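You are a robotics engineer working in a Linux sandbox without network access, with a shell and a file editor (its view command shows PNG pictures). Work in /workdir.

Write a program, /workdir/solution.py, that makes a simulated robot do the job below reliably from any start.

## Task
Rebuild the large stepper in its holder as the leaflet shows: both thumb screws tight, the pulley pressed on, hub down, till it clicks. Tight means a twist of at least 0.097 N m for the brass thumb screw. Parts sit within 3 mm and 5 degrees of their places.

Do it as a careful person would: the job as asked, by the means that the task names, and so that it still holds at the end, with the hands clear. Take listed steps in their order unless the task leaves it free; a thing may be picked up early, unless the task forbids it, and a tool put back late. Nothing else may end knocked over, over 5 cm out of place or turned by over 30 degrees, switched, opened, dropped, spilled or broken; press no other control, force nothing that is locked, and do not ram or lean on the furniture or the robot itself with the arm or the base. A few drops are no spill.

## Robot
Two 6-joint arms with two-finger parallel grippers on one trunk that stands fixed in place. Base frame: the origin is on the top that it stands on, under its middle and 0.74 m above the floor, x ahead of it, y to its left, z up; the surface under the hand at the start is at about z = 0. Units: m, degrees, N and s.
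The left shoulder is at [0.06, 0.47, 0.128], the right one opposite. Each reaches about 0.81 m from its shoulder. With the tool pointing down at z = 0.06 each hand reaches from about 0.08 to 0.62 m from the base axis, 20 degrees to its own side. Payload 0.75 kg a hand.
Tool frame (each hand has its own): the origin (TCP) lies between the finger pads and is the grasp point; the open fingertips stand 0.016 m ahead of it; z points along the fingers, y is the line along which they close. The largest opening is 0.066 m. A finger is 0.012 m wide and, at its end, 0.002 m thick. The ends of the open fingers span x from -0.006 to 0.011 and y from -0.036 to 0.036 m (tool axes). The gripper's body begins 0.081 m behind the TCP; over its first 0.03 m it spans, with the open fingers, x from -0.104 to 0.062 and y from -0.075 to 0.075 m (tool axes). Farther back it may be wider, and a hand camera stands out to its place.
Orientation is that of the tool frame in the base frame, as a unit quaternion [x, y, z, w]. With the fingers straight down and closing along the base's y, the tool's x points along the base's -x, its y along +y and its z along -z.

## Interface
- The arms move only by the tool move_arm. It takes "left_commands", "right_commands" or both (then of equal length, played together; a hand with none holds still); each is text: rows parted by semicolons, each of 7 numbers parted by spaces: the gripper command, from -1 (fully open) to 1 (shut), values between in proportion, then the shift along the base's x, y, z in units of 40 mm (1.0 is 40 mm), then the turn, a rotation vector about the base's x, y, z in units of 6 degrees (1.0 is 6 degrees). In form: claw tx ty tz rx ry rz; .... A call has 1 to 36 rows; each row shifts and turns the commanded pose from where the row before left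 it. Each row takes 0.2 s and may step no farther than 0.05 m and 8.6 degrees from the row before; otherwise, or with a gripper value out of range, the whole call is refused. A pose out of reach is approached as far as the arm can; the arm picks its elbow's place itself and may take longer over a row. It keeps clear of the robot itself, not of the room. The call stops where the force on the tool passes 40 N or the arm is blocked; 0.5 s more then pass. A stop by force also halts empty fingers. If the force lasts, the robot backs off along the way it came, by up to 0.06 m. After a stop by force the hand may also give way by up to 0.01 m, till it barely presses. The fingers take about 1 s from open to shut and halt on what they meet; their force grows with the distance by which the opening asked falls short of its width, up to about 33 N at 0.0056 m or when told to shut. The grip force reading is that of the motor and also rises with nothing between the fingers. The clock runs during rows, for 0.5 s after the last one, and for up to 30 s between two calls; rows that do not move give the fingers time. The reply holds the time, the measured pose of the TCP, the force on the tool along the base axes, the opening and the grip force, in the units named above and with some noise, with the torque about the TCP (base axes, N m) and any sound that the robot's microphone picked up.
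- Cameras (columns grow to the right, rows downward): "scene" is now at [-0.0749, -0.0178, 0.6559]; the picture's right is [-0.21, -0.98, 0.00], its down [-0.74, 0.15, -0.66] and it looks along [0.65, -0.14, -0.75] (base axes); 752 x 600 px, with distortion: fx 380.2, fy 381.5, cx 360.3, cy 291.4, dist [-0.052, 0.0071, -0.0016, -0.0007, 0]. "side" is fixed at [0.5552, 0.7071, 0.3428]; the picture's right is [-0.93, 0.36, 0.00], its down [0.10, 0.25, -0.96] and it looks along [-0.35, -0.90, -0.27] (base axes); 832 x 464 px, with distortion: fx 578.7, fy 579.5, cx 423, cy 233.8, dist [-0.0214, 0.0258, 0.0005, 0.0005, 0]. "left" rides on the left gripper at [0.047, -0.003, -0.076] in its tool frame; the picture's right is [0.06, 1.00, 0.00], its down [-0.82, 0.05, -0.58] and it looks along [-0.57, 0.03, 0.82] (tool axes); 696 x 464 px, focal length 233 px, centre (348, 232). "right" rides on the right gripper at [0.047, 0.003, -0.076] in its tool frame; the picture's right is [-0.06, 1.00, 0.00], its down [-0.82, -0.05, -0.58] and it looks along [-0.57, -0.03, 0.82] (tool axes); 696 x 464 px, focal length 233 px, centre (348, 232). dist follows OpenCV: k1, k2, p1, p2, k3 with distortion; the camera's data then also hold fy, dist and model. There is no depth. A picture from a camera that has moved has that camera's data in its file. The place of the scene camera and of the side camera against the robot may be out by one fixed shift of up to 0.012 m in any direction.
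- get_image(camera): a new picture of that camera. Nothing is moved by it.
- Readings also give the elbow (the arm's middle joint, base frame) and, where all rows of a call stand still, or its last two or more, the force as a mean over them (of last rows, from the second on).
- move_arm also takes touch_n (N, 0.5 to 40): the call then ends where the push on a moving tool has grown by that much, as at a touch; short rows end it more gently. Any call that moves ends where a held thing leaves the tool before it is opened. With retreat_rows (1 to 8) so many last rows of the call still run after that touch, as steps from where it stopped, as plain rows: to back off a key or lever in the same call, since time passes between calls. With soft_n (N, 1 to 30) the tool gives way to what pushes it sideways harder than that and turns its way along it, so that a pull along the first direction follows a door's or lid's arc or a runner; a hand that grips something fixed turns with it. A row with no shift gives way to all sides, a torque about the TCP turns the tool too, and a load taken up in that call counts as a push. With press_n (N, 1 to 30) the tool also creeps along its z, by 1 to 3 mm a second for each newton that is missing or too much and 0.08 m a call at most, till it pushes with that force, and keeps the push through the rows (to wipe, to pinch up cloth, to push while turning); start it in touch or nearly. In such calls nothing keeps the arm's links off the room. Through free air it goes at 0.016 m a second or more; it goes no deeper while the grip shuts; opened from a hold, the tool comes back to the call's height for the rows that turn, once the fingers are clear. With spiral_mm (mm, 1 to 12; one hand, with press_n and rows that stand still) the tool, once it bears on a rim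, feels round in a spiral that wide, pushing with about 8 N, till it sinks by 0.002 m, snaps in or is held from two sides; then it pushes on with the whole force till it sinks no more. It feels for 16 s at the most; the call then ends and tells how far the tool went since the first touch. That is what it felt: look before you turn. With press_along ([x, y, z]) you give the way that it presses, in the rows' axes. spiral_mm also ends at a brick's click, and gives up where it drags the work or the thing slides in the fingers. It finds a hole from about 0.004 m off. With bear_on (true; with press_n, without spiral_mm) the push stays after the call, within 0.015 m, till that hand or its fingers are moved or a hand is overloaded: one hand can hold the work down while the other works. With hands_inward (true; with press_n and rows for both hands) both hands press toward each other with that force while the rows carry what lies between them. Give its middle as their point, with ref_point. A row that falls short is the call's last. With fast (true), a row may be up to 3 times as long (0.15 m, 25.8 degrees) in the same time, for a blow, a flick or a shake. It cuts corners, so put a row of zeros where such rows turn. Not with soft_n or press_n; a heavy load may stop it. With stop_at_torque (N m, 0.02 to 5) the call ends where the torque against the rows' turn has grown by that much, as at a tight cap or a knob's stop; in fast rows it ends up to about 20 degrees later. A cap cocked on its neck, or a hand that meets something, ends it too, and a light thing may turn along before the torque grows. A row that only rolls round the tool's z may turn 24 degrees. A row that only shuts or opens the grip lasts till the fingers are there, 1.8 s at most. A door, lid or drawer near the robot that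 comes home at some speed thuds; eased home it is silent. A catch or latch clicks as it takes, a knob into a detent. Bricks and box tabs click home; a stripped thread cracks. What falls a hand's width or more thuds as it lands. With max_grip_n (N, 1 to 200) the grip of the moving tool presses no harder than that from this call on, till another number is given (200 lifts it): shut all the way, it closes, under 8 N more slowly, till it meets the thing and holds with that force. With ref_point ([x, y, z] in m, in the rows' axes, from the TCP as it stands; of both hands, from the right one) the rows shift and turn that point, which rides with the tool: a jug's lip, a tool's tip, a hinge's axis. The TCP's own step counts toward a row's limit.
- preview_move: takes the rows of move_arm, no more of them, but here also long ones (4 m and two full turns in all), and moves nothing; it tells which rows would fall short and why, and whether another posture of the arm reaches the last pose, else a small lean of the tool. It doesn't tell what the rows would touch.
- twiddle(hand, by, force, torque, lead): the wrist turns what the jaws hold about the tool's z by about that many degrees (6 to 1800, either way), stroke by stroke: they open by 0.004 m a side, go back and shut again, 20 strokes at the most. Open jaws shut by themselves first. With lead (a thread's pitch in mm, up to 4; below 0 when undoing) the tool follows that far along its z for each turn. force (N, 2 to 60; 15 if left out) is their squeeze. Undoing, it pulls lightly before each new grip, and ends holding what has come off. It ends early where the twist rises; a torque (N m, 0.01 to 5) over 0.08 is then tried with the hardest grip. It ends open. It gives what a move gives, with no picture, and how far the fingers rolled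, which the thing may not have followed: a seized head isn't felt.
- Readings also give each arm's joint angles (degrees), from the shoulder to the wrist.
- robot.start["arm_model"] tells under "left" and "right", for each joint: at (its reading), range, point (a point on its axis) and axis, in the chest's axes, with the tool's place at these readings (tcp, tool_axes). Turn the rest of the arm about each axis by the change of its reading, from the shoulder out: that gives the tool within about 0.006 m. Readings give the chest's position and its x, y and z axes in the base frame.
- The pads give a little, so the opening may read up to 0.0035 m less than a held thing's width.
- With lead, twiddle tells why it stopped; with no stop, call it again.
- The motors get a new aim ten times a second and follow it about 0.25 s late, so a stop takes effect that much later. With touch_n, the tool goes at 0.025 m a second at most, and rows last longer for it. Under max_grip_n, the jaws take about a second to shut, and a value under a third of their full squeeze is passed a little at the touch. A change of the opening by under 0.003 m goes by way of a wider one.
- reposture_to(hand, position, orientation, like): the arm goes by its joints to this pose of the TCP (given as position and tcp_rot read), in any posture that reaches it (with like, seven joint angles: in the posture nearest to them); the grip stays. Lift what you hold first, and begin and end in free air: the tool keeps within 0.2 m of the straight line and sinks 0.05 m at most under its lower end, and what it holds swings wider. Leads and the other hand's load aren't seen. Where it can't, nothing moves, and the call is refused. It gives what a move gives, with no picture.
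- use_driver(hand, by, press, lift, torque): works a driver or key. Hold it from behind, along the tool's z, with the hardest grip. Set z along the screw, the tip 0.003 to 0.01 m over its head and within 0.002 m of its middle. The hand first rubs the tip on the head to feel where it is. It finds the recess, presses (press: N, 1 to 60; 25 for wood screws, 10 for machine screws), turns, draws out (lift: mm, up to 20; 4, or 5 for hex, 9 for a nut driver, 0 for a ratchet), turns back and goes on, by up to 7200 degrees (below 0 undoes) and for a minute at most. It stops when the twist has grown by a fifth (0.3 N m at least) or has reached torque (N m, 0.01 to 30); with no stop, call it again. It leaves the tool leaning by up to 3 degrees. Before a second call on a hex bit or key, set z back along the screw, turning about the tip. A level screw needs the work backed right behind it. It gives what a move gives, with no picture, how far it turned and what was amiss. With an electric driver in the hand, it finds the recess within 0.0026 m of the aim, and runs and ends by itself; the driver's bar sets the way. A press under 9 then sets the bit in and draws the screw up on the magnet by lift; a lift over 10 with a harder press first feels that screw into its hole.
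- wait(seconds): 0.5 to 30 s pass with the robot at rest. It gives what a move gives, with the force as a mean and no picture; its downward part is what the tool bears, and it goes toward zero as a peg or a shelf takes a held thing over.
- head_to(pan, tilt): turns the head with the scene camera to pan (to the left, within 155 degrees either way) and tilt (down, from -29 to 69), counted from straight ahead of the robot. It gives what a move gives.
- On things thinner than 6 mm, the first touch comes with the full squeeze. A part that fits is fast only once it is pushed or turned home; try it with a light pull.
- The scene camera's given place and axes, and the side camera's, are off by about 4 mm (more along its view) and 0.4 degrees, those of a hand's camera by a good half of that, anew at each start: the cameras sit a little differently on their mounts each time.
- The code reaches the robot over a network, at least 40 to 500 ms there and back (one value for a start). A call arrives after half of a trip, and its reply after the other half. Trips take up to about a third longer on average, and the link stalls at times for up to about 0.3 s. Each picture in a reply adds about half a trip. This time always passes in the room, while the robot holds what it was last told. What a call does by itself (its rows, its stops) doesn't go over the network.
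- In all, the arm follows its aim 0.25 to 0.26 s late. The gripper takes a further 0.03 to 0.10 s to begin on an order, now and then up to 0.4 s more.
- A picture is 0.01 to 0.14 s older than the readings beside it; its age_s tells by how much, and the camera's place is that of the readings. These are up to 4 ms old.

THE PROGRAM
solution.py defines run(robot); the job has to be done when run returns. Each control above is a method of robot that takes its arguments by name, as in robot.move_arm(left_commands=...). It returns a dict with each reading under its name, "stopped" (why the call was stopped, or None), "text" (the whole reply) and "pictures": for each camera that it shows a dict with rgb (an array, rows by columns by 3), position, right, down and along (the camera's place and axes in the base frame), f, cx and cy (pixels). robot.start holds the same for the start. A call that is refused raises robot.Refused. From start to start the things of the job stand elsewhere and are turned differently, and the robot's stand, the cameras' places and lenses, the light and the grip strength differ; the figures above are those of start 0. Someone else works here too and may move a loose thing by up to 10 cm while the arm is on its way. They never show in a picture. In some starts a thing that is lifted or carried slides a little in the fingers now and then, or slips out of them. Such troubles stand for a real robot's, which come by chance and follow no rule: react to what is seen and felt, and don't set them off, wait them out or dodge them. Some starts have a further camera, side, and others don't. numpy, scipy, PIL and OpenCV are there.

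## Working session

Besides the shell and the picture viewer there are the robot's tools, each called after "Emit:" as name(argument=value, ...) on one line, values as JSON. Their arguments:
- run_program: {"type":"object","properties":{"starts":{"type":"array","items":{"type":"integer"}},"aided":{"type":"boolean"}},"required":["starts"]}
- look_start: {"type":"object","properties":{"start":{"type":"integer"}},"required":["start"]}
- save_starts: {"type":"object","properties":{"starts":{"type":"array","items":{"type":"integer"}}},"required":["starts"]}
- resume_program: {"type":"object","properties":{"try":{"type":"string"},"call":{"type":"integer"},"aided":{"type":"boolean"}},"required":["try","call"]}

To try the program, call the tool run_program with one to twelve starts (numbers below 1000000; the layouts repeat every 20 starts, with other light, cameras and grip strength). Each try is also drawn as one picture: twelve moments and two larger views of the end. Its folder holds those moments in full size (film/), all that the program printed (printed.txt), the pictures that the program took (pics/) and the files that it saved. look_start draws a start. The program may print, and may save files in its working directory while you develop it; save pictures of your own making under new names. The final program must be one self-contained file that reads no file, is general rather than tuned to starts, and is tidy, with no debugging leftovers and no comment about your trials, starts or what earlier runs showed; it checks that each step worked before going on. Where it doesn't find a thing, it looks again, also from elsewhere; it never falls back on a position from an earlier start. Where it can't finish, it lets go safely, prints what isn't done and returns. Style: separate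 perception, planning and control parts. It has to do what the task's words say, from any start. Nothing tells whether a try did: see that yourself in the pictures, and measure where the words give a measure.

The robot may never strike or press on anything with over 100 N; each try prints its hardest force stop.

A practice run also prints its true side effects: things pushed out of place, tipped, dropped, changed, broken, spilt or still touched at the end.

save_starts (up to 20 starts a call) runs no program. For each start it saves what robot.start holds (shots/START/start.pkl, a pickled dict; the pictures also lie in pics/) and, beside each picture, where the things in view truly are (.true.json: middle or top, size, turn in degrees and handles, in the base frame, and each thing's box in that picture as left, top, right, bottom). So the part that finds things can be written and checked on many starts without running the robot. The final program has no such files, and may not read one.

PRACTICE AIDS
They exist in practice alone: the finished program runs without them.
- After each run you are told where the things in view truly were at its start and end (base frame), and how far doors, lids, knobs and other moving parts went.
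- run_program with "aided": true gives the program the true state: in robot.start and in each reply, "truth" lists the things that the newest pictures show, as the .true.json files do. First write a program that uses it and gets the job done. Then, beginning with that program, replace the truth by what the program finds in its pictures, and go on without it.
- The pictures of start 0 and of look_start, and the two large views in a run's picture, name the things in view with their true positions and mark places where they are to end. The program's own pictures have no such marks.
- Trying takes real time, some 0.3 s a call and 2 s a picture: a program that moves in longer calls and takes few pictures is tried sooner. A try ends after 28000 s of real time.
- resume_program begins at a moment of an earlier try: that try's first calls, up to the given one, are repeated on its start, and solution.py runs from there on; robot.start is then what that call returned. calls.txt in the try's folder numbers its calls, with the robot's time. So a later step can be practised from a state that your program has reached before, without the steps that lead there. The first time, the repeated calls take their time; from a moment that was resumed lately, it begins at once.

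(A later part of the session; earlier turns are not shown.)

```bash
cd /workdir && cat src/j_job.py
```

```text
# =============================================================================
# The job, part 1: getting about, finding the parts and handling them
# =============================================================================
class Bench:
    """The robot at its table, with all that it believes about the things there."""
    EMPTY = 1.5 * MM        # shut fingers that are closer than this hold nothing

    def __init__(self, robot):
        self.robot, self.belief = robot, Belief()
        self.hands = [Hand(self.belief, name, robot.start) for name in ("left", "right")]
        self.arms = {hand: Arm(robot, hand) for hand in self.hands}
        self.things = [Thing(self.belief, kind)
                       for kind in (HOLDER, REAR_CAP, STATOR, ROTOR, FRONT_CAP, SCREW, SCREW, PULLEY)]
        self.holder, self.rear, self.stator, self.rotor, self.front, *self.screws, self.pulley = self.things
        self.eyes = Eyes(robot, self.belief, self.things)
        self.survey = Survey(robot, self.belief, self.things)
        self.parked, self.calibrated, self.sleeves = set(), set(), []
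        self.motor_checked = False
        self.in_work = None     # the part to look at again after a trouble
        for hand in self.hands:
            self.eyes.calibrate_mount(View(robot.start["pictures"][hand.name]), hand)

    # ---- where the parts belong ----
    def built(self):
        """The holder and what sits in it, from the top down."""
        return [thing for thing in self.things[::-1] if thing.seated] + [self.holder]

    def guide(self, thing):
        return {REAR_CAP: self.holder, STATOR: self.rear, ROTOR: self.stator, FRONT_CAP: self.stator,
                SCREW: self.front, PULLEY: self.rotor}[thing.kind]

    def seat(self, thing, guide=None):
        guide = guide or self.guide(thing)
        while guide is not self.holder and not guide.seated:
            guide = self.guide(guide)
        across = SCREW_HOLES[self.screws.index(thing)] if thing.kind is SCREW else (0, 0)
        return guide.T @ pose(np.r_[across, thing.kind.seat - guide.kind.seat] * MM)

    def height(self, thing):
        """How far a part stands above its seat, in mm."""
        return (inverse(self.seat(thing)) @ thing.T)[2, 3] / MM

    def over_motor(self, thing):
        """Whether any of a part is over the holder's frame."""
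        return np.abs(carry(inverse(self.holder.T) @ thing.T, np.vstack(thing.shape.skin))[:, :2]).max(axis=1).min() < 45 * MM

    def in_bore(self, thing):
        """Whether the stator is round a rotor's body or a screw's shank."""
        return (thing.kind in (ROTOR, SCREW) and self.stator.seated and self.height(thing) < thing.kind.gates[1] - 5
                and np.linalg.norm((thing.T - self.seat(thing))[:2, 3]) < 5 * MM)

    def shake(self):
        """Allows that a touch has moved what is built."""
        for thing in self.built():
            thing.loosen(*{HOLDER: (0.15, 0.1), REAR_CAP: (1, 0.2), FRONT_CAP: (1, 1)}.get(thing.kind, (0, 0.3)))

    # ---- getting about ----
    def held_by(self, hand):
        return [thing for thing in self.things if thing.parent is hand]

    def obstacles(self, but=()):
        bodies = [(carry(thing.T, corners), 0.0 if thing.identified else 4 * MM) for thing in self.things
                  if thing.found and thing not in but and not thing.held for corners in thing.shape.skin]
        fixed = [carry(T, SLEEVE.skin[0]) for T in self.sleeves] + self.survey.clutter + [TRUNK]
        return Obstacles(bodies + [(corners, 0.0) for corners in fixed], self.survey.leaflet)

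    def planner(self, thing, without=None):
        return Planner(self.hands, thing.kind, self.seat(thing), self.obstacles(but=(thing, without)), self.survey.places)

    def travel(self, hand, goal):
        self.parked.discard(hand)
        self.arms[hand].travel(goal, [carry(inverse(hand.T) @ thing.T, np.vstack(thing.shape.skin)) for thing in self.held_by(hand)])

    def park(self, but=None):
        for hand in self.hands:
            if hand is not but and hand not in self.parked:
                side = np.sign(hand.linkage.shoulder[1])
                self.travel(hand, pose((0.33, 0.30 * side, 0.25)) @ tool_pose(-side * 30 * DEG, 0))
                self.parked.add(hand)

    def call_on(self, hand):
        """Clears the other hand away. A hand's first looks, and the first after a trouble, are at the motor."""
        self.park(but=hand)
        if hand not in self.calibrated or not self.motor_checked:
            self.check_motor(hand)
        return self.arms[hand]

    def nearest_hand(self, point):
        return min(self.hands, key=lambda hand: np.linalg.norm(point - hand.linkage.shoulder))

    # ---- looking ----
    def view(self, hand, point, distance, swings=range(-90, 91, 30), oblique=False):
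        """Takes a hand's camera to where it sees a point. Gives whether it could."""
        goal, cost = plan_viewpoint(hand, point, distance + 0.08 * len(self.held_by(hand)), self.obstacles(), swings, oblique)
        if cost == np.inf:
            return False
        if not self.held_by(hand):
            self.arms[hand].claw = claw_for(FULL_OPENING)
        self.travel(hand, goal)
        return True

    def watch(self, hand, things):
        """A look that has to show the first of the things. Gives those that it shows."""
        seen = self.eyes.look(hand, things)
        if things[0] not in seen:
            raise Trouble(f"the {things[0].kind.name} isn't where it should be")
        return seen

    def find(self, thing):
        """Looks over the table from the head, and then with each hand from several places, till the thing shows."""
        self.park()
        for pan in 0, 20, -20:
            if not thing.found:
                self.survey.from_head(pan)
        for x, y in itertools.product((0.27, 0.48), (0.05, -0.05, 0.25, -0.25)) if self.survey.leaflet else ():
            point = np.array([x, y, 0.0])
            hand = self.nearest_hand(point)
            if not thing.found:
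                self.park(but=hand)
                if self.view(hand, point, 0.2):
                    self.survey.from_hand(self.eyes.picture(hand), hand)
        if not thing.found:
            self.survey.refuted.clear()
            thing.strayed = True
            raise Trouble(f"the {thing.kind.name} isn't to be seen")

    def inspect(self, hand, thing):
        """Makes sure from close by of a thing that was seen from afar."""
        point = thing.middle
        point[2] = max(carry(thing.T, Z * 0.7 * thing.kind.height * MM)[2], BOARD_HEIGHT + 0.7 * thing.kind.height * MM)
        for swings, oblique, margin in (((-30, 0, 30), thing.kind is PULLEY, 0.02), ((30, 60, 90), True, 0.015),
                                        ((-30, -60, -90), True, 0.01), (range(-90, 91, 30), False, 0.0)):
            if self.view(hand, point, 0.075, swings, oblique) and self.eyes.identify(hand, thing, margin):
                return self.eyes.assume_level(thing)
        self.survey.refute(thing)
        raise Trouble(f"the {thing.kind.name} isn't where it was seen")

    def check_motor(self, hand):
        """Looks at what is built from several sides, which also shows the arm's errors."""
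        built, seen = self.built(), set()
        middle = carry(self.holder.T, Z * MM * max(thing.kind.seat + thing.kind.height for thing in built) / 2)
        for swings, distance in ((-60, -45, -30), 0.15), ((30, 45, 60), 0.12), ((-15, 0, 15), 0.10):
            if self.view(hand, middle, distance, swings):
                seen.update(self.eyes.look(hand, built[::-1]))
            missing = [] if self.held_by(hand) else [
                thing for k, thing in enumerate(built[:-1])
                if thing not in seen and (thing.kind is SCREW or not seen.intersection(built[:k]))]
            if hand in self.calibrated and self.holder in seen and not missing:
                break
        if self.holder not in seen:
            self.holder.lose()
            raise Trouble("the holder isn't where it was seen")
        self.holder.identified = self.motor_checked = True
        self.calibrated.add(hand)
        for thing in missing:
            self.doubt(thing)
        if missing:
            raise Trouble(f"the {missing[0].kind.name} has left its place")

    def doubt(self, thing):
        """A part is no longer known to be where it was. Over the motor it is looked for there first."""
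        thing.doubts += 1
        if not self.over_motor(thing) or thing.doubts > 3:
            return thing.lose()
        in_bore, seat = self.in_bore(thing), self.seat(thing)
        if not (thing.held or in_bore):
            return thing.set_loose(thing.T, spread((4, 4, 8), 6))
        stops = [gate for gate in thing.kind.gates if 8 < gate < self.height(thing) + 3] + [0]
        thing.set_loose(seat @ pose(Z * stops[0] * MM) @ turn(Z * yaw_of(inverse(seat) @ thing.T)),
                        spread((1, 1, 5), 1) if in_bore else spread((4, 4, 8), 6))
        thing.guises = [(thing.shape, pose(Z * (stop - stops[0]) * MM)) for stop in stops[1:]]

    # ---- taking and leaving ----
    def align(self, hand, work, goal, watched, across, along, enough=lambda: False):
        """Brings the frame work() to goal(), looks and corrects till it is within so many mm."""
        for _ in range(3):
            if enough():
                return
            self.arms[hand].bring(work(), goal())
            self.watch(hand, watched)
            error = to_twist(inverse(goal()) @ work())
            if np.linalg.norm(error[:2]) + abs(error[5]) * 15 * MM < across * MM and abs(error[2]) < along * MM:
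                return

    def align_grip(self, hand, thing, grip, above, watched, across, along):
        touch = pose(grip.touch, thing.T[:3, :3].T)
        self.align(hand, lambda: hand.T @ inverse(grip.T) @ touch, lambda: raised(thing.T @ touch, above),
                   [thing, *watched], across, along)

    def reach_for(self, hand, thing, grip, opening, watched=()):
        """Comes down on a thing from above till it lies between the open fingers."""
        above = overhang(thing.shape, thing.T, thing.T @ grip.T) + 5 * MM
        self.arms[hand].claw = claw_for(opening)
        self.travel(hand, raised(thing.T @ grip.T, above + 0.015))
        self.watch(hand, [thing, *watched])
        self.align_grip(hand, thing, grip, above, watched, 2.2, 4)
        self.align_grip(hand, thing, grip, 0.0, watched, 1.6, 1.5)

    def pick(self, thing, plan):
        hand, arm, kind = plan.hand, self.call_on(plan.hand), thing.kind
        self.in_work = thing
        self.reach_for(hand, thing, plan.grip, plan.grip.approach_opening)
        arm.set_opening(0)
        if abs(hand.opening - plan.grip.width + MM) > 4 * MM:
            raise Trouble(f"the fingers missed the {kind.name}")
        if thing.shape is SLEEVED_SCREW:
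            self.sleeves.append(thing.T)
            thing.shape = kind.shape
        rest, touch = thing.T, carry(inverse(hand.T) @ thing.T, plan.grip.touch)
        thing.attach(hand, spread(1.2, 1.5))
        arm.slack.load, arm.heard = kind.mass, ""
        arm.move(raised(hand.T, (45 if kind is SCREW else 25) * MM), 0.008)
        thing.loosen(1, 2)
        self.check_hold(hand, thing)
        if kind is not SCREW and carry(hand.T, touch)[2] - carry(thing.T, plan.grip.touch)[2] > 5 * MM:
            self.set_down(hand, thing, rest)
            raise Trouble(f"the {kind.name} has slid in the fingers")

    def check_hold(self, hand, thing, others=()):
        if hand.opening < self.EMPTY:
            raise Trouble(f"the {thing.kind.name} has left the fingers")
        thing.guided = self.in_bore(thing)
        thing.loosen(0.2, 0.3)
        return self.watch(hand, [thing, *others])

    def let_go(self, hand, thing):
        """Opens the fingers and draws them clear of a thing."""
        arm = self.arms[hand]
        arm.slack.load = 0.0
        arm.relax()
        arm.set_opening(release_opening(hand.opening + MM))
        arm.move(raised(hand.T, overhang(thing.shape, thing.T, hand.T) + 0.02), 0.008)

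    def set_down(self, hand, thing, goal):
        self.arms[hand].bring(thing.T, raised(goal, -4 * MM), 0.003, free=False)
        thing.attach(None, spread(2, 3))
        self.let_go(hand, thing)
        self.watch(hand, [thing])
        self.eyes.assume_level(thing)

    def put_down(self, hand, thing):
        """Leaves a held part where it can be taken again: on the table, or a screw in its sleeve."""
        putting = self.planner(thing).putting(hand, inverse(thing.T) @ hand.T, hand.opening)
        if putting:
            goal, rim = putting[1], 0.0
        elif thing.kind is SCREW and self.sleeves:
            sleeve = self.sleeves.pop()
            goal, rim = standing(*sleeve[:3, 3], yaw_of(thing.T)), 34 * MM
        else:
            raise Trouble(f"there is no place to put the {thing.kind.name}")
        self.travel(hand, raised(goal, rim + 0.025) @ inverse(thing.T) @ hand.T)
        self.check_hold(hand, thing)
        self.align(hand, lambda: thing.T, lambda: raised(goal, rim + 0.008), [thing], 1.0 if rim else 3, 3)
        self.set_down(hand, thing, goal)
        thing.identified, thing.guises = False, []

    def abandon(self, hand, thing):
        """Lowers a held part, as it hangs, onto a free place and lets go."""
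        corners, obstacles = carry(thing.T, np.vstack(thing.shape.skin)), self.obstacles()
        foot = np.r_[thing.middle[:2], corners[:, 2].min()]
        goal = min((pose(point - foot) @ hand.T for point, _ in self.survey.places if obstacles.clearance(point[None], 0.06) > 0.05),
                   key=lambda T: pose_cost(hand, T, 0.03, obstacles, hand.opening), default=pose(-Z * foot[2]) @ hand.T)
        self.travel(hand, raised(goal, 0.02))
        self.arms[hand].move(goal, 0.003, free=False)
        thing.lose()
        self.let_go(hand, thing)

    def make_sure_of(self, thing):
        if not thing.found:
            self.find(thing)
        if not thing.identified:
            plan = self.planner(thing).transfer(thing.T)
            hand = plan.hand if plan else self.nearest_hand(thing.middle)
            self.call_on(hand)
            self.inspect(hand, thing)

    def blocker(self, thing):
        """The loose neighbour without which a part could be taken, or None."""
        apart = lambda other: np.linalg.norm(other.middle - thing.middle)
        near = [other for other in self.things[1:] if other is not thing and other.found and other.parent is None
                and other.shape is not SLEEVED_SCREW and apart(other) < 0.15]
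        return next((other for other in sorted(near, key=apart) if self.planner(thing, other).relay(thing.T)), None)

    def shift(self, thing, make_room=True):
        """Moves a part to a better place on the table, and stands it up if that can be done. Or moves what blocks it."""
        if not thing.held:
            self.make_sure_of(thing)
            plan = self.planner(thing).relay(thing.T)
< truncated lines 291-332 >
... twist

    def __init__(self, robot):
        super().__init__(robot)
        self.turns_left, self.twists, self.free_twists = {}, {}, {hand: [] for hand in self.hands}
        self.clicked = False
        self.setbacks = Counter()

    # ---- setting a part in ----
    def sits(self, thing):
        """Whether a part is down on its seat, and turned so that the screws can pass."""
        kind, off = thing.kind, inverse(self.seat(thing)) @ thing.T
        askew = abs(wrap(yaw_of(off), 2 * np.pi / kind.symmetry)) if kind.symmetry else 0.0
        return (abs(self.height(thing)) < (8 if kind is SCREW else np.clip(kind.gates[-1] / 2, 1.6, 3))
                and np.linalg.norm(off[:2, 3]) < 3 * MM and tilt_of(off) < 5 * DEG
                and askew < (1.8 if kind is STATOR else 4) * DEG and (self.clicked or kind is not PULLEY))

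    def settle(self, thing, down=True):
        """Takes in that a part is in its place: level, within its play and, if it is down, at its height."""
        guide, seat, kind = self.guide(thing), self.seat(thing), thing.kind
        lean, depth = 0.3 if kind in (ROTOR, SCREW) else 0.1, 0.1 if down and kind is not SCREW else 20
        thing.attach(guide, spread(0.3, 0.3) if down else spread((1, 1, 1.5), 1))
        yaw = yaw_of(inverse(seat) @ thing.T)
        thing.relabel(turn(-Z * (np.round(yaw / np.pi) * np.pi if kind.symmetry else yaw)))
        sitting = inverse(guide.T) @ seat @ turn(Z * yaw_of(inverse(seat) @ thing.T))
        self.belief.update(self.belief.get(thing), sitting, np.linalg.inv(spread((kind.play, kind.play, depth), (lean, lean, 1e3))))

    def lower(self, hand, thing, goal):
        """Lowers a held part towards a goal where it may meet something, and looks how far it got."""
        self.arms[hand].bring(thing.T, goal, 0.003, free=False)
        self.shake()
        self.check_hold(hand, thing, self.built())

    def pass_gate(self, hand, thing, gate, over):
        """Pecks at an opening till a held part has entered it; over(height, aside) gives poses on its axis."""
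        inside = lambda: self.height(thing) < max(gate - 2.5, 1.3)
        lead = np.zeros(2)
        for peck in range(self.PECKS):
            search = 0.2 * peck * (peck > 1) * np.array([np.cos(2.4 * peck), np.sin(2.4 * peck)])
            aside = lead + search
            if peck or gate == thing.kind.gates[0]:
                self.align(hand, lambda: thing.T, lambda: over(gate + 5, aside), [thing, *self.built()], 1.3, 3.5, inside)
            elif self.height(thing) > gate + 9:
                self.lower(hand, thing, over(gate + 4))
            if not inside():
                self.lower(hand, thing, over(gate - 6, aside))
            if not inside() and self.height(thing) < gate - 1.5 and tilt_of(inverse(self.seat(thing)) @ thing.T) < 1.5 * DEG:
                self.lower(hand, thing, over(gate - 9, aside))
            if inside():
                return
            off = inverse(self.seat(thing)) @ thing.T
            towards_free_side = np.clip(off[:2, 2] / (5 * DEG), -0.6, 0.6)
            lead = np.clip(lead + 0.35 * (search - off[:2, 3] / MM) + towards_free_side, -2, 2)
        raise Trouble(f"the {thing.kind.name} doesn't go in")

    def thread(self, screw):
        """Takes in that a screw passes through its hole in the front cap."""
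        point = self.front.estimate().inverse() @ screw.estimate() @ pose(Z * (SCREW.gates[0] - 3 - self.height(screw)) * MM)
        miss = np.r_[np.array(SCREW_HOLES[self.screws.index(screw)]) * MM - point.T[:2, 3], 0]
        if np.linalg.norm(miss) > 6 * MM:
            raise Trouble("the thumb screw isn't in its hole")
        self.belief.update(point, pose(miss) @ point.T, np.diag([1, 1, 0, 0, 0, 0]) / (0.4 * MM) ** 2)

    def pass_stator(self, hand, screw, yaw):
        """Steers the loose front cap, by the screw that is in it, till the stator's hole takes the screw."""
        gate, lead = SCREW.gates[1], np.zeros(3)
        over = lambda height: pose(lead) @ self.seat(screw, self.stator) @ pose(Z * height * MM) @ turn(Z * yaw)
        self.thread(screw)
        self.lower(hand, screw, over(gate + 5))
        for _ in range(2 * self.PECKS):
            self.thread(screw)
            if self.height(screw) < gate - 2.5:
                return
            around = self.stator.T[:3, :3] @ unit([1, -1, 0])
            askew = around * (around @ (self.seat(screw, self.stator) - self.seat(screw))[:3, 3])
            if np.linalg.norm(askew) < 0.6 * MM and self.height(screw) > gate + 1.5:
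                lead = 0.5 * lead
                self.lower(hand, screw, over(gate - 8))
            else:
                lead = askew + unit(askew) * min(np.linalg.norm(askew), 0.7 * MM)
                self.lower(hand, screw, over(gate + 4))
        raise Trouble("the thumb screw doesn't go into the stator")

    def press_home(self, hand, pulley, over):
        """Presses harder and harder till the click is heard."""
        for depth in 5, 9, 13, 17, 22:
            if "snap" not in self.arms[hand].heard:
                self.lower(hand, pulley, over(-depth))
        self.clicked = "snap" in self.arms[hand].heard

    def set_in(self, hand, thing, yaw):
        kind = thing.kind
        over = lambda height, aside=(0, 0): self.seat(thing) @ pose(np.r_[aside, height] * MM) @ turn(Z * yaw)
        self.travel(hand, over(kind.gates[0] + ARRIVAL) @ inverse(thing.T) @ hand.T)
        if len(self.check_hold(hand, thing, self.built())) < 2:
            raise Trouble("the holder isn't where it was")
        for gate in kind.gates[:1 if kind is SCREW else None]:
            self.pass_gate(hand, thing, gate, over)
        if kind is SCREW:
            self.pass_stator(hand, thing, yaw)
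            for height in 20, 1:
                self.lower(hand, thing, over(height))
                self.thread(thing)
        elif kind is PULLEY:
            self.press_home(hand, thing, over)
        elif self.height(thing) > 1:
            self.lower(hand, thing, over(-5))

    def install(self, thing):
        """Takes a part one move nearer to its seat: onto it, or else to where it can be taken well."""
        if not thing.held:
            self.make_sure_of(thing)
            if self.sits(thing):
                return self.settle(thing)
            plan = self.planner(thing).transfer(thing.T)
            if plan is None:
                self.setbacks[self.install, thing] += 0.5
                return self.shift(thing)
            self.pick(thing, plan)
        hand = thing.parent
        cost, yaw = self.planner(thing).setting(hand, inverse(thing.T) @ hand.T, hand.opening)
        if cost == np.inf or (thing.tries >= 2 and thing.kind is not SCREW):
            self.setbacks[self.install, thing] += 0.5
            return self.put_down(hand, thing)
        thing.tries += 1
        self.call_on(hand)
        self.in_work = thing
        self.set_in(hand, thing, yaw)
        thing.attach(None, spread(0.7, 1.0))
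        if thing.kind in (ROTOR, SCREW):
            self.settle(thing, down=False)
        self.let_go(hand, thing)
        self.shake()
        self.watch(hand, [thing] + [other for other in self.built() if other is not thing])
        if not self.sits(thing):
            thing.attach(None, 0.0)
            raise Trouble(f"the {thing.kind.name} isn't down on its seat")
        self.settle(thing)
        self.turns_left[thing] = self.RUN_DOWN
        self.twists.pop(thing, None)

    # ---- tightening ----
    def grip_head(self, hand, screw, stance, roll, squeeze):
        """Takes hold of a screw's head with the wrist rolled to that angle. The wrist rolls there above the shaft."""
        arm = self.arms[hand]
        roll -= hand.angles_for(screw.T @ twist_grip(*stance, 0.0).T)[5]
        grip = twist_grip(*stance, roll)
        back = hand.angles_for(screw.T @ grip.T)[5] - hand.angles[5]
        if np.linalg.norm((hand.T - screw.T @ grip.T)[:3, 3]) > 0.015:
            self.reach_for(hand, screw, grip, TWIST_OPENING, [self.front])
        else:
            if abs(back) > 5 * DEG:
                arm.move(raised(hand.T, 0.022), 0.008, still=0)
                arm.roll(back)
                self.align_grip(hand, screw, grip, 0.014, [self.front], 2.6, 6)
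            self.align_grip(hand, screw, grip, 0.0, [self.front], 1.6, 2)
        arm.set_opening(0, squeeze)
        if abs(hand.opening - grip.width + MM) > 3 * MM:
            raise Trouble("the fingers missed the thumb screw")
        arm.relax(sink=1 * MM)

    def leave_head(self, hand, screw):
        self.arms[hand].set_opening(TWIST_OPENING)
        self.belief.loosen(screw, spread((0, 0, 0.7), 0))
        self.shake()

    def run_down(self, hand, screw, stance):
        """Spins a screw in with long strokes. The grip is light, so that it slips once the head is down."""
        arm = self.arms[hand]
        while self.turns_left[screw] > 30 * DEG:
            stroke = min(self.STROKE, self.turns_left[screw])
            self.grip_head(hand, screw, stance, -self.STROKE / 2, 10)
            self.turns_left[screw] -= stroke
            arm.roll(stroke - 2 * arm.FEEL)
            self.free_twists[hand] += [arm.feel(), arm.feel()]
            self.leave_head(hand, screw)

    def firm_turn(self, hand, screw, stance):
        """One hard grip, turned in short steps. Gives the screw's twist over each three steps in a row."""
        self.grip_head(hand, screw, stance, hand.angles[5] if hand.angles[5] < 50 * DEG else -self.STROKE / 2, 200)
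        gripped, torques = hand.T[:3, 3], []
        while len(torques) < 3 or (len(torques) < 16 and np.linalg.norm(hand.T[:3, 3] - gripped) < 2.5 * MM):
            torques.append(self.arms[hand].feel())
        self.leave_head(hand, screw)
        return np.convolve(torques, np.ones(3) / 3, "valid") - np.median(self.free_twists[hand] or [0.1])

    def tighten(self, screw):
        """Runs a screw down, then turns it with hard grips till it has put up the twist asked for time and again."""
        plan = plan_twist(self.hands, screw, self.obstacles(but=[screw]))
        if plan is None:
            raise Trouble("no hand can turn the thumb screw")
        _, hand, *stance = plan
        arm, felt = self.call_on(hand), [0.0] * self.PROOFS
        self.turns_left.setdefault(screw, 0.0)
        self.run_down(hand, screw, stance)
        for grips_left in range(10)[::-1]:
            felt = sorted([*felt, *self.firm_turn(hand, screw, stance)])[-self.PROOFS:]
            if felt[0] >= (self.TIGHT if grips_left else self.RESISTING):
                self.twists[screw] = np.mean(felt)
                return arm.move(raised(hand.T, 0.03), 0.008)
            if felt[-1] < self.RESISTING and self.height(screw) > 1.3:
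                self.turns_left[screw] = (self.height(screw) - 0.7) / self.PITCH * 2 * np.pi
                break
        raise Trouble("the thumb screw doesn't get tight")

    # ---- the closed motor ----
    def leans(self):
        """Whether it has been rocked onto the rim of the holder's frame."""
        return self.front.seated and tilt_of(self.rear.T) > 2 * DEG

    def review(self, holder):
        """Checks it after a trouble and at the end."""
        hand = self.nearest_hand(holder.middle)
        self.park(but=hand)
        if self.view(hand, self.front.middle, 0.11) and self.eyes.rocked(hand, holder, self.rear, self.front) and not self.leans():
            self.settle(self.rear)
        self.check_motor(hand)

    def straighten(self, front):
        """Takes it low down, reaching past the front cap, and slides its foot off the rim."""
        down = -Z * 30 * MM
        low_grips = [Grip(pose(down) @ grip.T, grip.touch + down, grip.width) for grip in grips(FRONT_CAP, front.T)]
        plan = cheapest(self.planner(front).takings(front.T, low_grips))
        if plan is None:
            raise Trouble("no hand can straighten the motor")
        hand, arm = plan.hand, self.call_on(plan.hand)
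        self.reach_for(hand, front, plan.grip, FULL_OPENING, [self.stator])
        arm.set_opening(0, 10)
        low_side = unit(front.T[:3, 2] * [1, 1, 0])
        arm.move(pose((5 * low_side - 3 * Z) * MM) @ hand.T, 0.002, free=False)
        self.let_go(hand, front)
        self.belief.loosen(self.rear, ROCKING)
        self.settle(self.rear)
        self.shake()
        self.motor_checked = False

    # ---- the order of things ----
    def steps_left(self):
        """The steps that aren't done, in the leaflet's order, each as a method and its part."""
        return ([(self.straighten, self.front)] * bool(self.leans())
                + [(self.install, thing) for thing in self.things[1:-1] if not thing.seated]
                + [(self.tighten, screw) for screw in self.screws if screw not in self.twists or not screw.seated]
                + [(self.install, self.pulley)] * (not self.pulley.seated))

    def next_step(self):
        if not self.holder.found:
            return self.find, self.holder
        if self.front.seated and not self.motor_checked:
            return self.review, self.holder
        steps = self.steps_left()
        if not steps:
            return None
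        in_the_way = [thing for thing in self.things[1:] if thing is not steps[0][1]
                      and thing.found and not thing.seated and (thing.held or self.over_motor(thing))]
        return (self.shift, in_the_way[0]) if in_the_way else steps[0]

    def attempt(self, method, *arguments):
        try:
            method(*arguments)
        except Exception as trouble:    # a Trouble, a refused call or a fit that fell apart
            print("Trouble:", trouble)
            return False
        return True

    def run(self):
        fine = True
        while (step := self.next_step()) and self.setbacks[step] < self.TRIES:
            left = len(self.steps_left())
            fine = self.attempt(*step) if fine else self.attempt(self.recover)
            self.setbacks[step] += 0.1 if fine else 1
            self.motor_checked &= not left or bool(self.steps_left())
        self.wind_up()

    def wind_up(self):
        """Leaves nothing in the hands, draws them clear and tells what isn't done."""
        for hand in self.hands:
            for thing in self.held_by(hand):
                for way in self.put_down, self.abandon:
                    if thing.held:
                        self.attempt(way, hand, thing)
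                if thing.held:
                    thing.lose()
            if self.arms[hand].claw > 0.99:
                self.attempt(self.arms[hand].set_opening, release_opening(hand.opening + 0.005))
        self.attempt(self.park)
        for method, thing in self.steps_left():
            print(f"Not done: {method.__name__} the {thing.kind.name}.")
        for twist in self.twists.values():
            if twist < self.TIGHT:
                print(f"A thumb screw is down, but its twist read only {twist:.3f} N m.")


def run(robot):
    Job(robot).run()
```

```bash
cd /workdir && sed -n 286,335p src/j_job.py; cat src/f_eyes.py
```

```text
    def shift(self, thing, make_room=True):
        """Moves a part to a better place on the table, and stands it up if that can be done. Or moves what blocks it."""
        if not thing.held:
            self.make_sure_of(thing)
            plan = self.planner(thing).relay(thing.T)
            if plan is None and make_room and (neighbour := self.blocker(thing)):
                return self.shift(neighbour, make_room=False)
            if plan is None:
                self.in_work = thing
                raise Trouble(f"no hand can take the {thing.kind.name}")
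            self.pick(thing, plan)
        self.put_down(thing.parent, thing)

    def recover(self):
        """Draws the hands back, with what they still hold, and looks over the table anew."""
        for hand, arm in self.arms.items():
            for thing in self.held_by(hand):
                arm.send([], still=6)
                thing.loosen(2, 3)
                if hand.opening < self.EMPTY:
                    self.doubt(thing)
                    self.in_work = None
            if not self.held_by(hand):
                arm.slack.load = 0.0
                if arm.claw > 0.99:
                    arm.set_opening(release_opening(hand.opening + 0.005))
            if hand not in self.parked:
                arm.move(raised(hand.T, 0.04), 0.006)
        if self.in_work and self.in_work.found and not self.in_work.parent:
            self.doubt(self.in_work)
        self.in_work, self.motor_checked = None, False
        self.park()
        self.survey.from_head(0)


# =============================================================================
# The job, part 2: building the motor
# =============================================================================
class Job(Bench):
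    TRIES = 10                  # at each step
    PECKS = 8                   # at each gate
    PITCH = 0.8                 # mm, of a thumb screw
    RUN_DOWN = 2200 * DEG       # takes a screw that rests on its thread just down to the cap
    STROKE = 320 * DEG
    TIGHT = 0.097               # N m
    RESISTING = 0.06            # a twist that no free screw shows
    PROOFS = 10                 # so many of the noisy readings have to show a twist

    def __init__(self, robot):
        super().__init__(robot)


# =============================================================================
# Perception, part 3: following the things with the hands' cameras
# =============================================================================
FIT_FLOOR = spread(0.15, 0.15)      # no fit is trusted more than this
ROCKING = spread((1, 1, 1.5), (3, 3, 0))    # how the whole motor can move in its holder


def merit(fit):
    return fit.support * min(1.0, fit.visible / 20) - 0.004 * fit.surprise ** 2


def locate(view, shape, prior, covariance, screens, moves=(np.eye(4),), round_=False):
    """The best fit of a shape anywhere that the prior allows; moves are leans or slides to search from."""
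    corners = np.vstack(shape.skin)
    size = np.linalg.norm(corners, axis=1).max()
    across = np.eye(3) - np.outer(*[unit(prior[:3, :3].T @ prior[:3, 3])] * 2)
    reach = 3 * np.sqrt(np.linalg.eigvalsh(across @ covariance[:3, :3] @ across)[-1])
    spin = 0.0 if round_ else 2.5 * np.sqrt(covariance[5, 5])
    pixel = np.linalg.norm(prior[:3, 3]) / view.focal
    if reach + spin * size < 4 * pixel and len(moves) == 1:
        return fit_edges(view, shape, prior, covariance, screens=screens, reaches=(5, 3, 2.5))
    step = 5 * pixel / size
    yaws = np.arange(-int(spin / step), int(spin / step) + 1) * step
    found = [search_shifts(view, shape, prior @ move @ turn(Z * yaw), reach, screens) for yaw in yaws for move in moves]
    starts = [prior] + [T for _, T in sorted(found, key=lambda entry: -entry[0])[:2 + len(moves) // 4]]
    return max((fit_edges(view, shape, prior, covariance, start, screens) for start in starts), key=merit)


def evidence(fit):
    """Like merit, but a fit that accounts for more edges counts for more."""
    return fit.visible * (merit(fit) - 0.5)


def guises(thing):
    """How a thing seen from afar may truly rest: its shape and its pose in the believed frame."""
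    kind, found = thing.kind, [(thing.shape, np.eye(4))] + thing.guises
    if kind.symmetry:
        return [(shape, T @ turn(Z * quarter * np.pi / 2)) for shape, T in found for quarter in range(4 // kind.symmetry)]
    return found


def wobbles(kind, T, leaning):
    """Moves, in its own frame, to search for a resting thing from. It may lean on the edge of something."""
    if abs(T[2, 2]) < 0.7:
        across = unit(np.cross(Z, T[:3, 2]))
        turns = [Z * yaw + across * pitch for yaw in (0, -7, 7, -14, 14) for pitch in ((-14, -7, 7, 14) if leaning else (0,))]
    else:
        turns = [lean * np.r_[way, 0] for lean in (12, 24) for way in circle(1, count=8)[1]] if leaning else [0 * Z]
    return [turned_about(T, kind.middle(T), vector * DEG) for vector in turns]


STREAKED = {ROTOR: (69, 83, 3.2, 5), PULLEY: (10.3, 14.2, 9.4, 6)}     # the shaft and the teeth: from, to, radius, half width


def streak_side(view, kind, T, screens):
    """Near 1 if a part's lengthwise streaks show at the right end, near -1 if at the other, 0 if that can't be seen."""
    low, high, radius, half = STREAKED[kind]
    aside, streaks = np.linspace(-half, half, 19)[:, None], []
    for end in T, T @ kind.end_for_end:
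        facing = unit(inverse(end)[:3, 3] * [1, 1, 0])
        arc = facing * np.sqrt(np.maximum(radius ** 2 - aside ** 2, 0)) + np.cross(Z, facing) * aside
        points = carry(end, (arc + np.linspace(low, high, 11)[:, None, None] * Z) * MM)
        clear = view.holds(view.project(points[:, 9]), 10)
        for shape, place, margin in [(kind.shape, end, -0.3 * MM), *screens]:
            clear &= ~shape.hides(carry(inverse(place), points[:, 9]), inverse(place)[:3, 3], margin)
        if clear.sum() < 5:
            return 0.0
        steps = np.median(np.diff(view.sample(view.tones[..., 0], view.project(points[clear])), axis=1), axis=0)
        streaks.append(np.abs(steps - np.median(steps)).sum() + view.faint)
    return (streaks[0] - streaks[1]) / sum(streaks)


class Eyes:
    """Takes pictures with the hands' cameras and brings the belief up to date."""
    CONVINCING = 0.55       # the merit of a fit that is believed anywhere
    PASSABLE = 0.45         # and of one that is believed where the thing was expected

    def __init__(self, robot, belief, things):
        self.robot, self.belief, self.things = robot, belief, things

    def picture(self, hand):
        view = View(self.robot.get_image(camera=hand.name)["pictures"][hand.name])
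        hand.note_reading(view.place @ inverse(hand.given_mount))
        return view

    def calibrate_mount(self, view, hand):
        """Finds how the camera sits on the hand from where the fingers show."""
        seen = hand.state("mount").inverse()
        fit = fit_edges(view, fingers_shape(hand.opening), seen.T, self.belief.covariance(seen), reaches=(14, 8, 4, 2.5))
        if fit.support > 0.75:
            self.belief.update(seen, fit.T, fit.information, spread(0.1, 0.05), fit.pull)
        return fit.support > 0.75

    def screens(self, hand, thing):
        """What may hide a thing: the fingers and the things next to it."""
        to_camera = inverse(hand.camera().T)
        near = [other for other in self.things if other is not thing and other.found
                and (other.parent is hand or np.linalg.norm(other.T[:3, 3] - thing.T[:3, 3]) < 0.12)]
        return [(fingers_shape(hand.opening), to_camera @ hand.T, 0.8 * MM)] + [
            (other.shape, to_camera @ other.T, 0.0 if other.parent or other.kind is HOLDER else 1 * MM)
            for other in near]

    def fit(self, view, hand, thing, doubt=0.0, guise=None, **options):
        shape, label = guise or (thing.shape, np.eye(4))
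        seen = hand.camera().inverse() @ thing.estimate() @ label
        return locate(view, shape, seen.T, self.belief.covariance(seen) + FIT_FLOOR + doubt,
                      self.screens(hand, thing), round_=not thing.kind.symmetry, **options)

    def accept(self, hand, thing, fit):
        if merit(fit) < (self.PASSABLE if fit.visible > 40 else self.CONVINCING):
            return False
        self.belief.update(hand.camera().inverse() @ thing.estimate(), fit.T, fit.information, FIT_FLOOR, fit.pull)
        return True

    def measure(self, view, hand, thing):
        """Finds a thing where it should be, unless it shows clearly better a little way off."""
        fit, moved = self.fit(view, hand, thing), None
        if thing.held:
            searches = ((1.5, 2), 0.95, 0.035, [np.eye(4)]), ((5, 7), 0.7, 0.1, thing.slides())
        else:
            searches = ((4, 5), 0.7, 0.1, [np.eye(4)]),
        for doubt, content, gain, moves in searches:
            if merit(fit) < content and fit.visible > 25:
                wider = self.fit(view, hand, thing, thing.freedom(*doubt), moves=moves)
                if merit(wider) > max(merit(fit) + gain, self.CONVINCING) and wider.visible > 25:
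                    fit, moved = wider, doubt
        if moved:
            thing.loosen(*np.array(moved) * max(1.0, fit.surprise / 2))
        return self.accept(hand, thing, fit)

    def look(self, hand, things):
        """One picture. Gives those of the things that it shows."""
        view = self.picture(hand)
        return [thing for thing in things if self.measure(view, hand, thing)]

    def rocked(self, hand, holder, foot, top):
        """One picture. Takes in that the stack of parts has been rocked on its foot, if its top shows clearly better so."""
        view = self.picture(hand)
        if not self.measure(view, hand, holder):
            return False
        lever = adjoint(inverse(top.T) @ foot.T)
        still, moved = (self.fit(view, hand, top, top.freedom(1, 2) + doubt) for doubt in (0.0, lever @ ROCKING @ lever.T))
        if merit(moved) < max(merit(still) + 0.12, 0.65):
            return False
        self.belief.loosen(foot, ROCKING)
        return self.accept(hand, top, moved)

    def other_ways(self, view, hand, thing, count=4):
        """Guises for the likeliest directions that a round part may point in, if it rests anyhow."""
        T, to_camera, screens = thing.T, inverse(hand.camera().T), self.screens(hand, thing)
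        ways = [np.r_[way * np.cos(rise), np.sin(rise)] for rise in np.array([0, -22, 22, -45, 45, 68]) * DEG
                for way in circle(1, count=int(30 * np.cos(rise)))[1]]
        labels = [turned_about(T, thing.middle, rotation_vector(swing(T[:3, 2], way))) for way in ways + [Z]]
        labels = [label for label in labels if (T @ label)[2, 3] > -0.015]     # not through the table
        labels.sort(key=lambda label: -search_shifts(view, thing.kind.shape, to_camera @ T @ label, 14 * MM, screens)[0])
        chosen = []
        for label in labels:
            if all(angle_between(label[:3, 2], other[:3, 2]) > 30 * DEG for other in chosen):
                chosen.append(label)
        return [(thing.kind.shape, label) for label in chosen[:count]]

    def fit_guises(self, view, hand, thing, options):
        """Fits each guise, also leaning if none fits well. Gives each one's fit, guise and doubt, the best first."""
        kind, found = thing.kind, []
        for leaning in False, True:
            for shape, label in options:
                T = thing.T @ label
                doubt = kind.resting_doubt(T, 4, 8) * (leaning or abs(label[2, 2]) < 0.999)
                fit = self.fit(view, hand, thing, doubt, (shape, label), moves=wobbles(kind, T, leaning))
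                found.append((fit, (shape, label), doubt))
            if max(merit(entry[0]) for entry in found) > 0.7:
                break
        return sorted(found, key=lambda entry: -(merit if kind.symmetry else evidence)(entry[0]))

    def right_way_round(self, view, hand, thing, found):
        """Those fits, or ones with the other end up if the picture says so, and whether it is plain."""
        kind, (fit, (shape, label), _) = thing.kind, found[0]
        if kind in (REAR_CAP, FRONT_CAP):
            turned = self.fit_guises(view, hand, thing, [(shape, T @ kind.end_for_end) for _, T in guises(thing)])
            lead = (evidence(fit) - evidence(turned[0][0])) / max(fit.visible, turned[0][0].visible, 1)
            return found if lead > 0 else turned, abs(lead) > 0.04
        if kind is PULLEY or (kind is ROTOR and not is_upright(thing.T @ label)):
            side = streak_side(view, kind, fit.T, self.screens(hand, thing))
            return found if side > -0.15 else self.fit_guises(view, hand, thing, [(shape, label @ kind.end_for_end)]), abs(side) > 0.3
        return found, True

    def miscoloured(self, view, hand, thing, T):
        """Whether a part would be in plain view at T, in the camera's frame, and yet its paints don't show there."""
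        camera, middle = hand.camera().T, thing.kind.middle(T)[None]
        hidden = any(shape.hides(carry(inverse(place), middle), inverse(place)[:3, 3], margin)[0]
                     for shape, place, margin in self.screens(hand, thing))
        return not hidden and Chart(view, camera).coat(thing.kind, camera @ T) < 0.3

    def identify(self, hand, thing, margin):
        """The first close look: which way round does the thing rest? Any other way has to fit worse by the margin."""
        view, kind = self.picture(hand), thing.kind
        options = guises(thing) + (self.other_ways(view, hand, thing) if thing.strayed and not kind.symmetry else [])
        found, plain = self.right_way_round(view, hand, thing, self.fit_guises(view, hand, thing, options))
        fit, (shape, label), doubt = found[0]
        rivals = [other for other, _, _ in found if merit(other) > merit(fit) - margin and not kind.alike(other.T, fit.T)]
        if merit(fit) < self.CONVINCING or (margin and (rivals or not plain)):
            return False
        if (thing.strayed or thing.doubts) and self.miscoloured(view, hand, thing, fit.T):
            return False
        thing.shape = shape
        thing.relabel(label)
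        self.belief.loosen(thing, doubt)
        thing.identified = self.accept(hand, thing, fit)
        return True

    def assume_level(self, thing):
        """If a thing seems to stand level, on the table or on a board, it does."""
        T = thing.T
        sigma = np.sqrt(np.diag(self.belief.covariance(thing.estimate())))
        if tilt_of(T) < 2 * DEG + 2 * sigma[3:5].max() < 7 * DEG:
            level = standing(*T[:3, 3], yaw_of(T))
            self.belief.update(thing.estimate(), level, np.diag([0, 0, 0, 1, 1, 0]) / (0.25 * DEG) ** 2)
```

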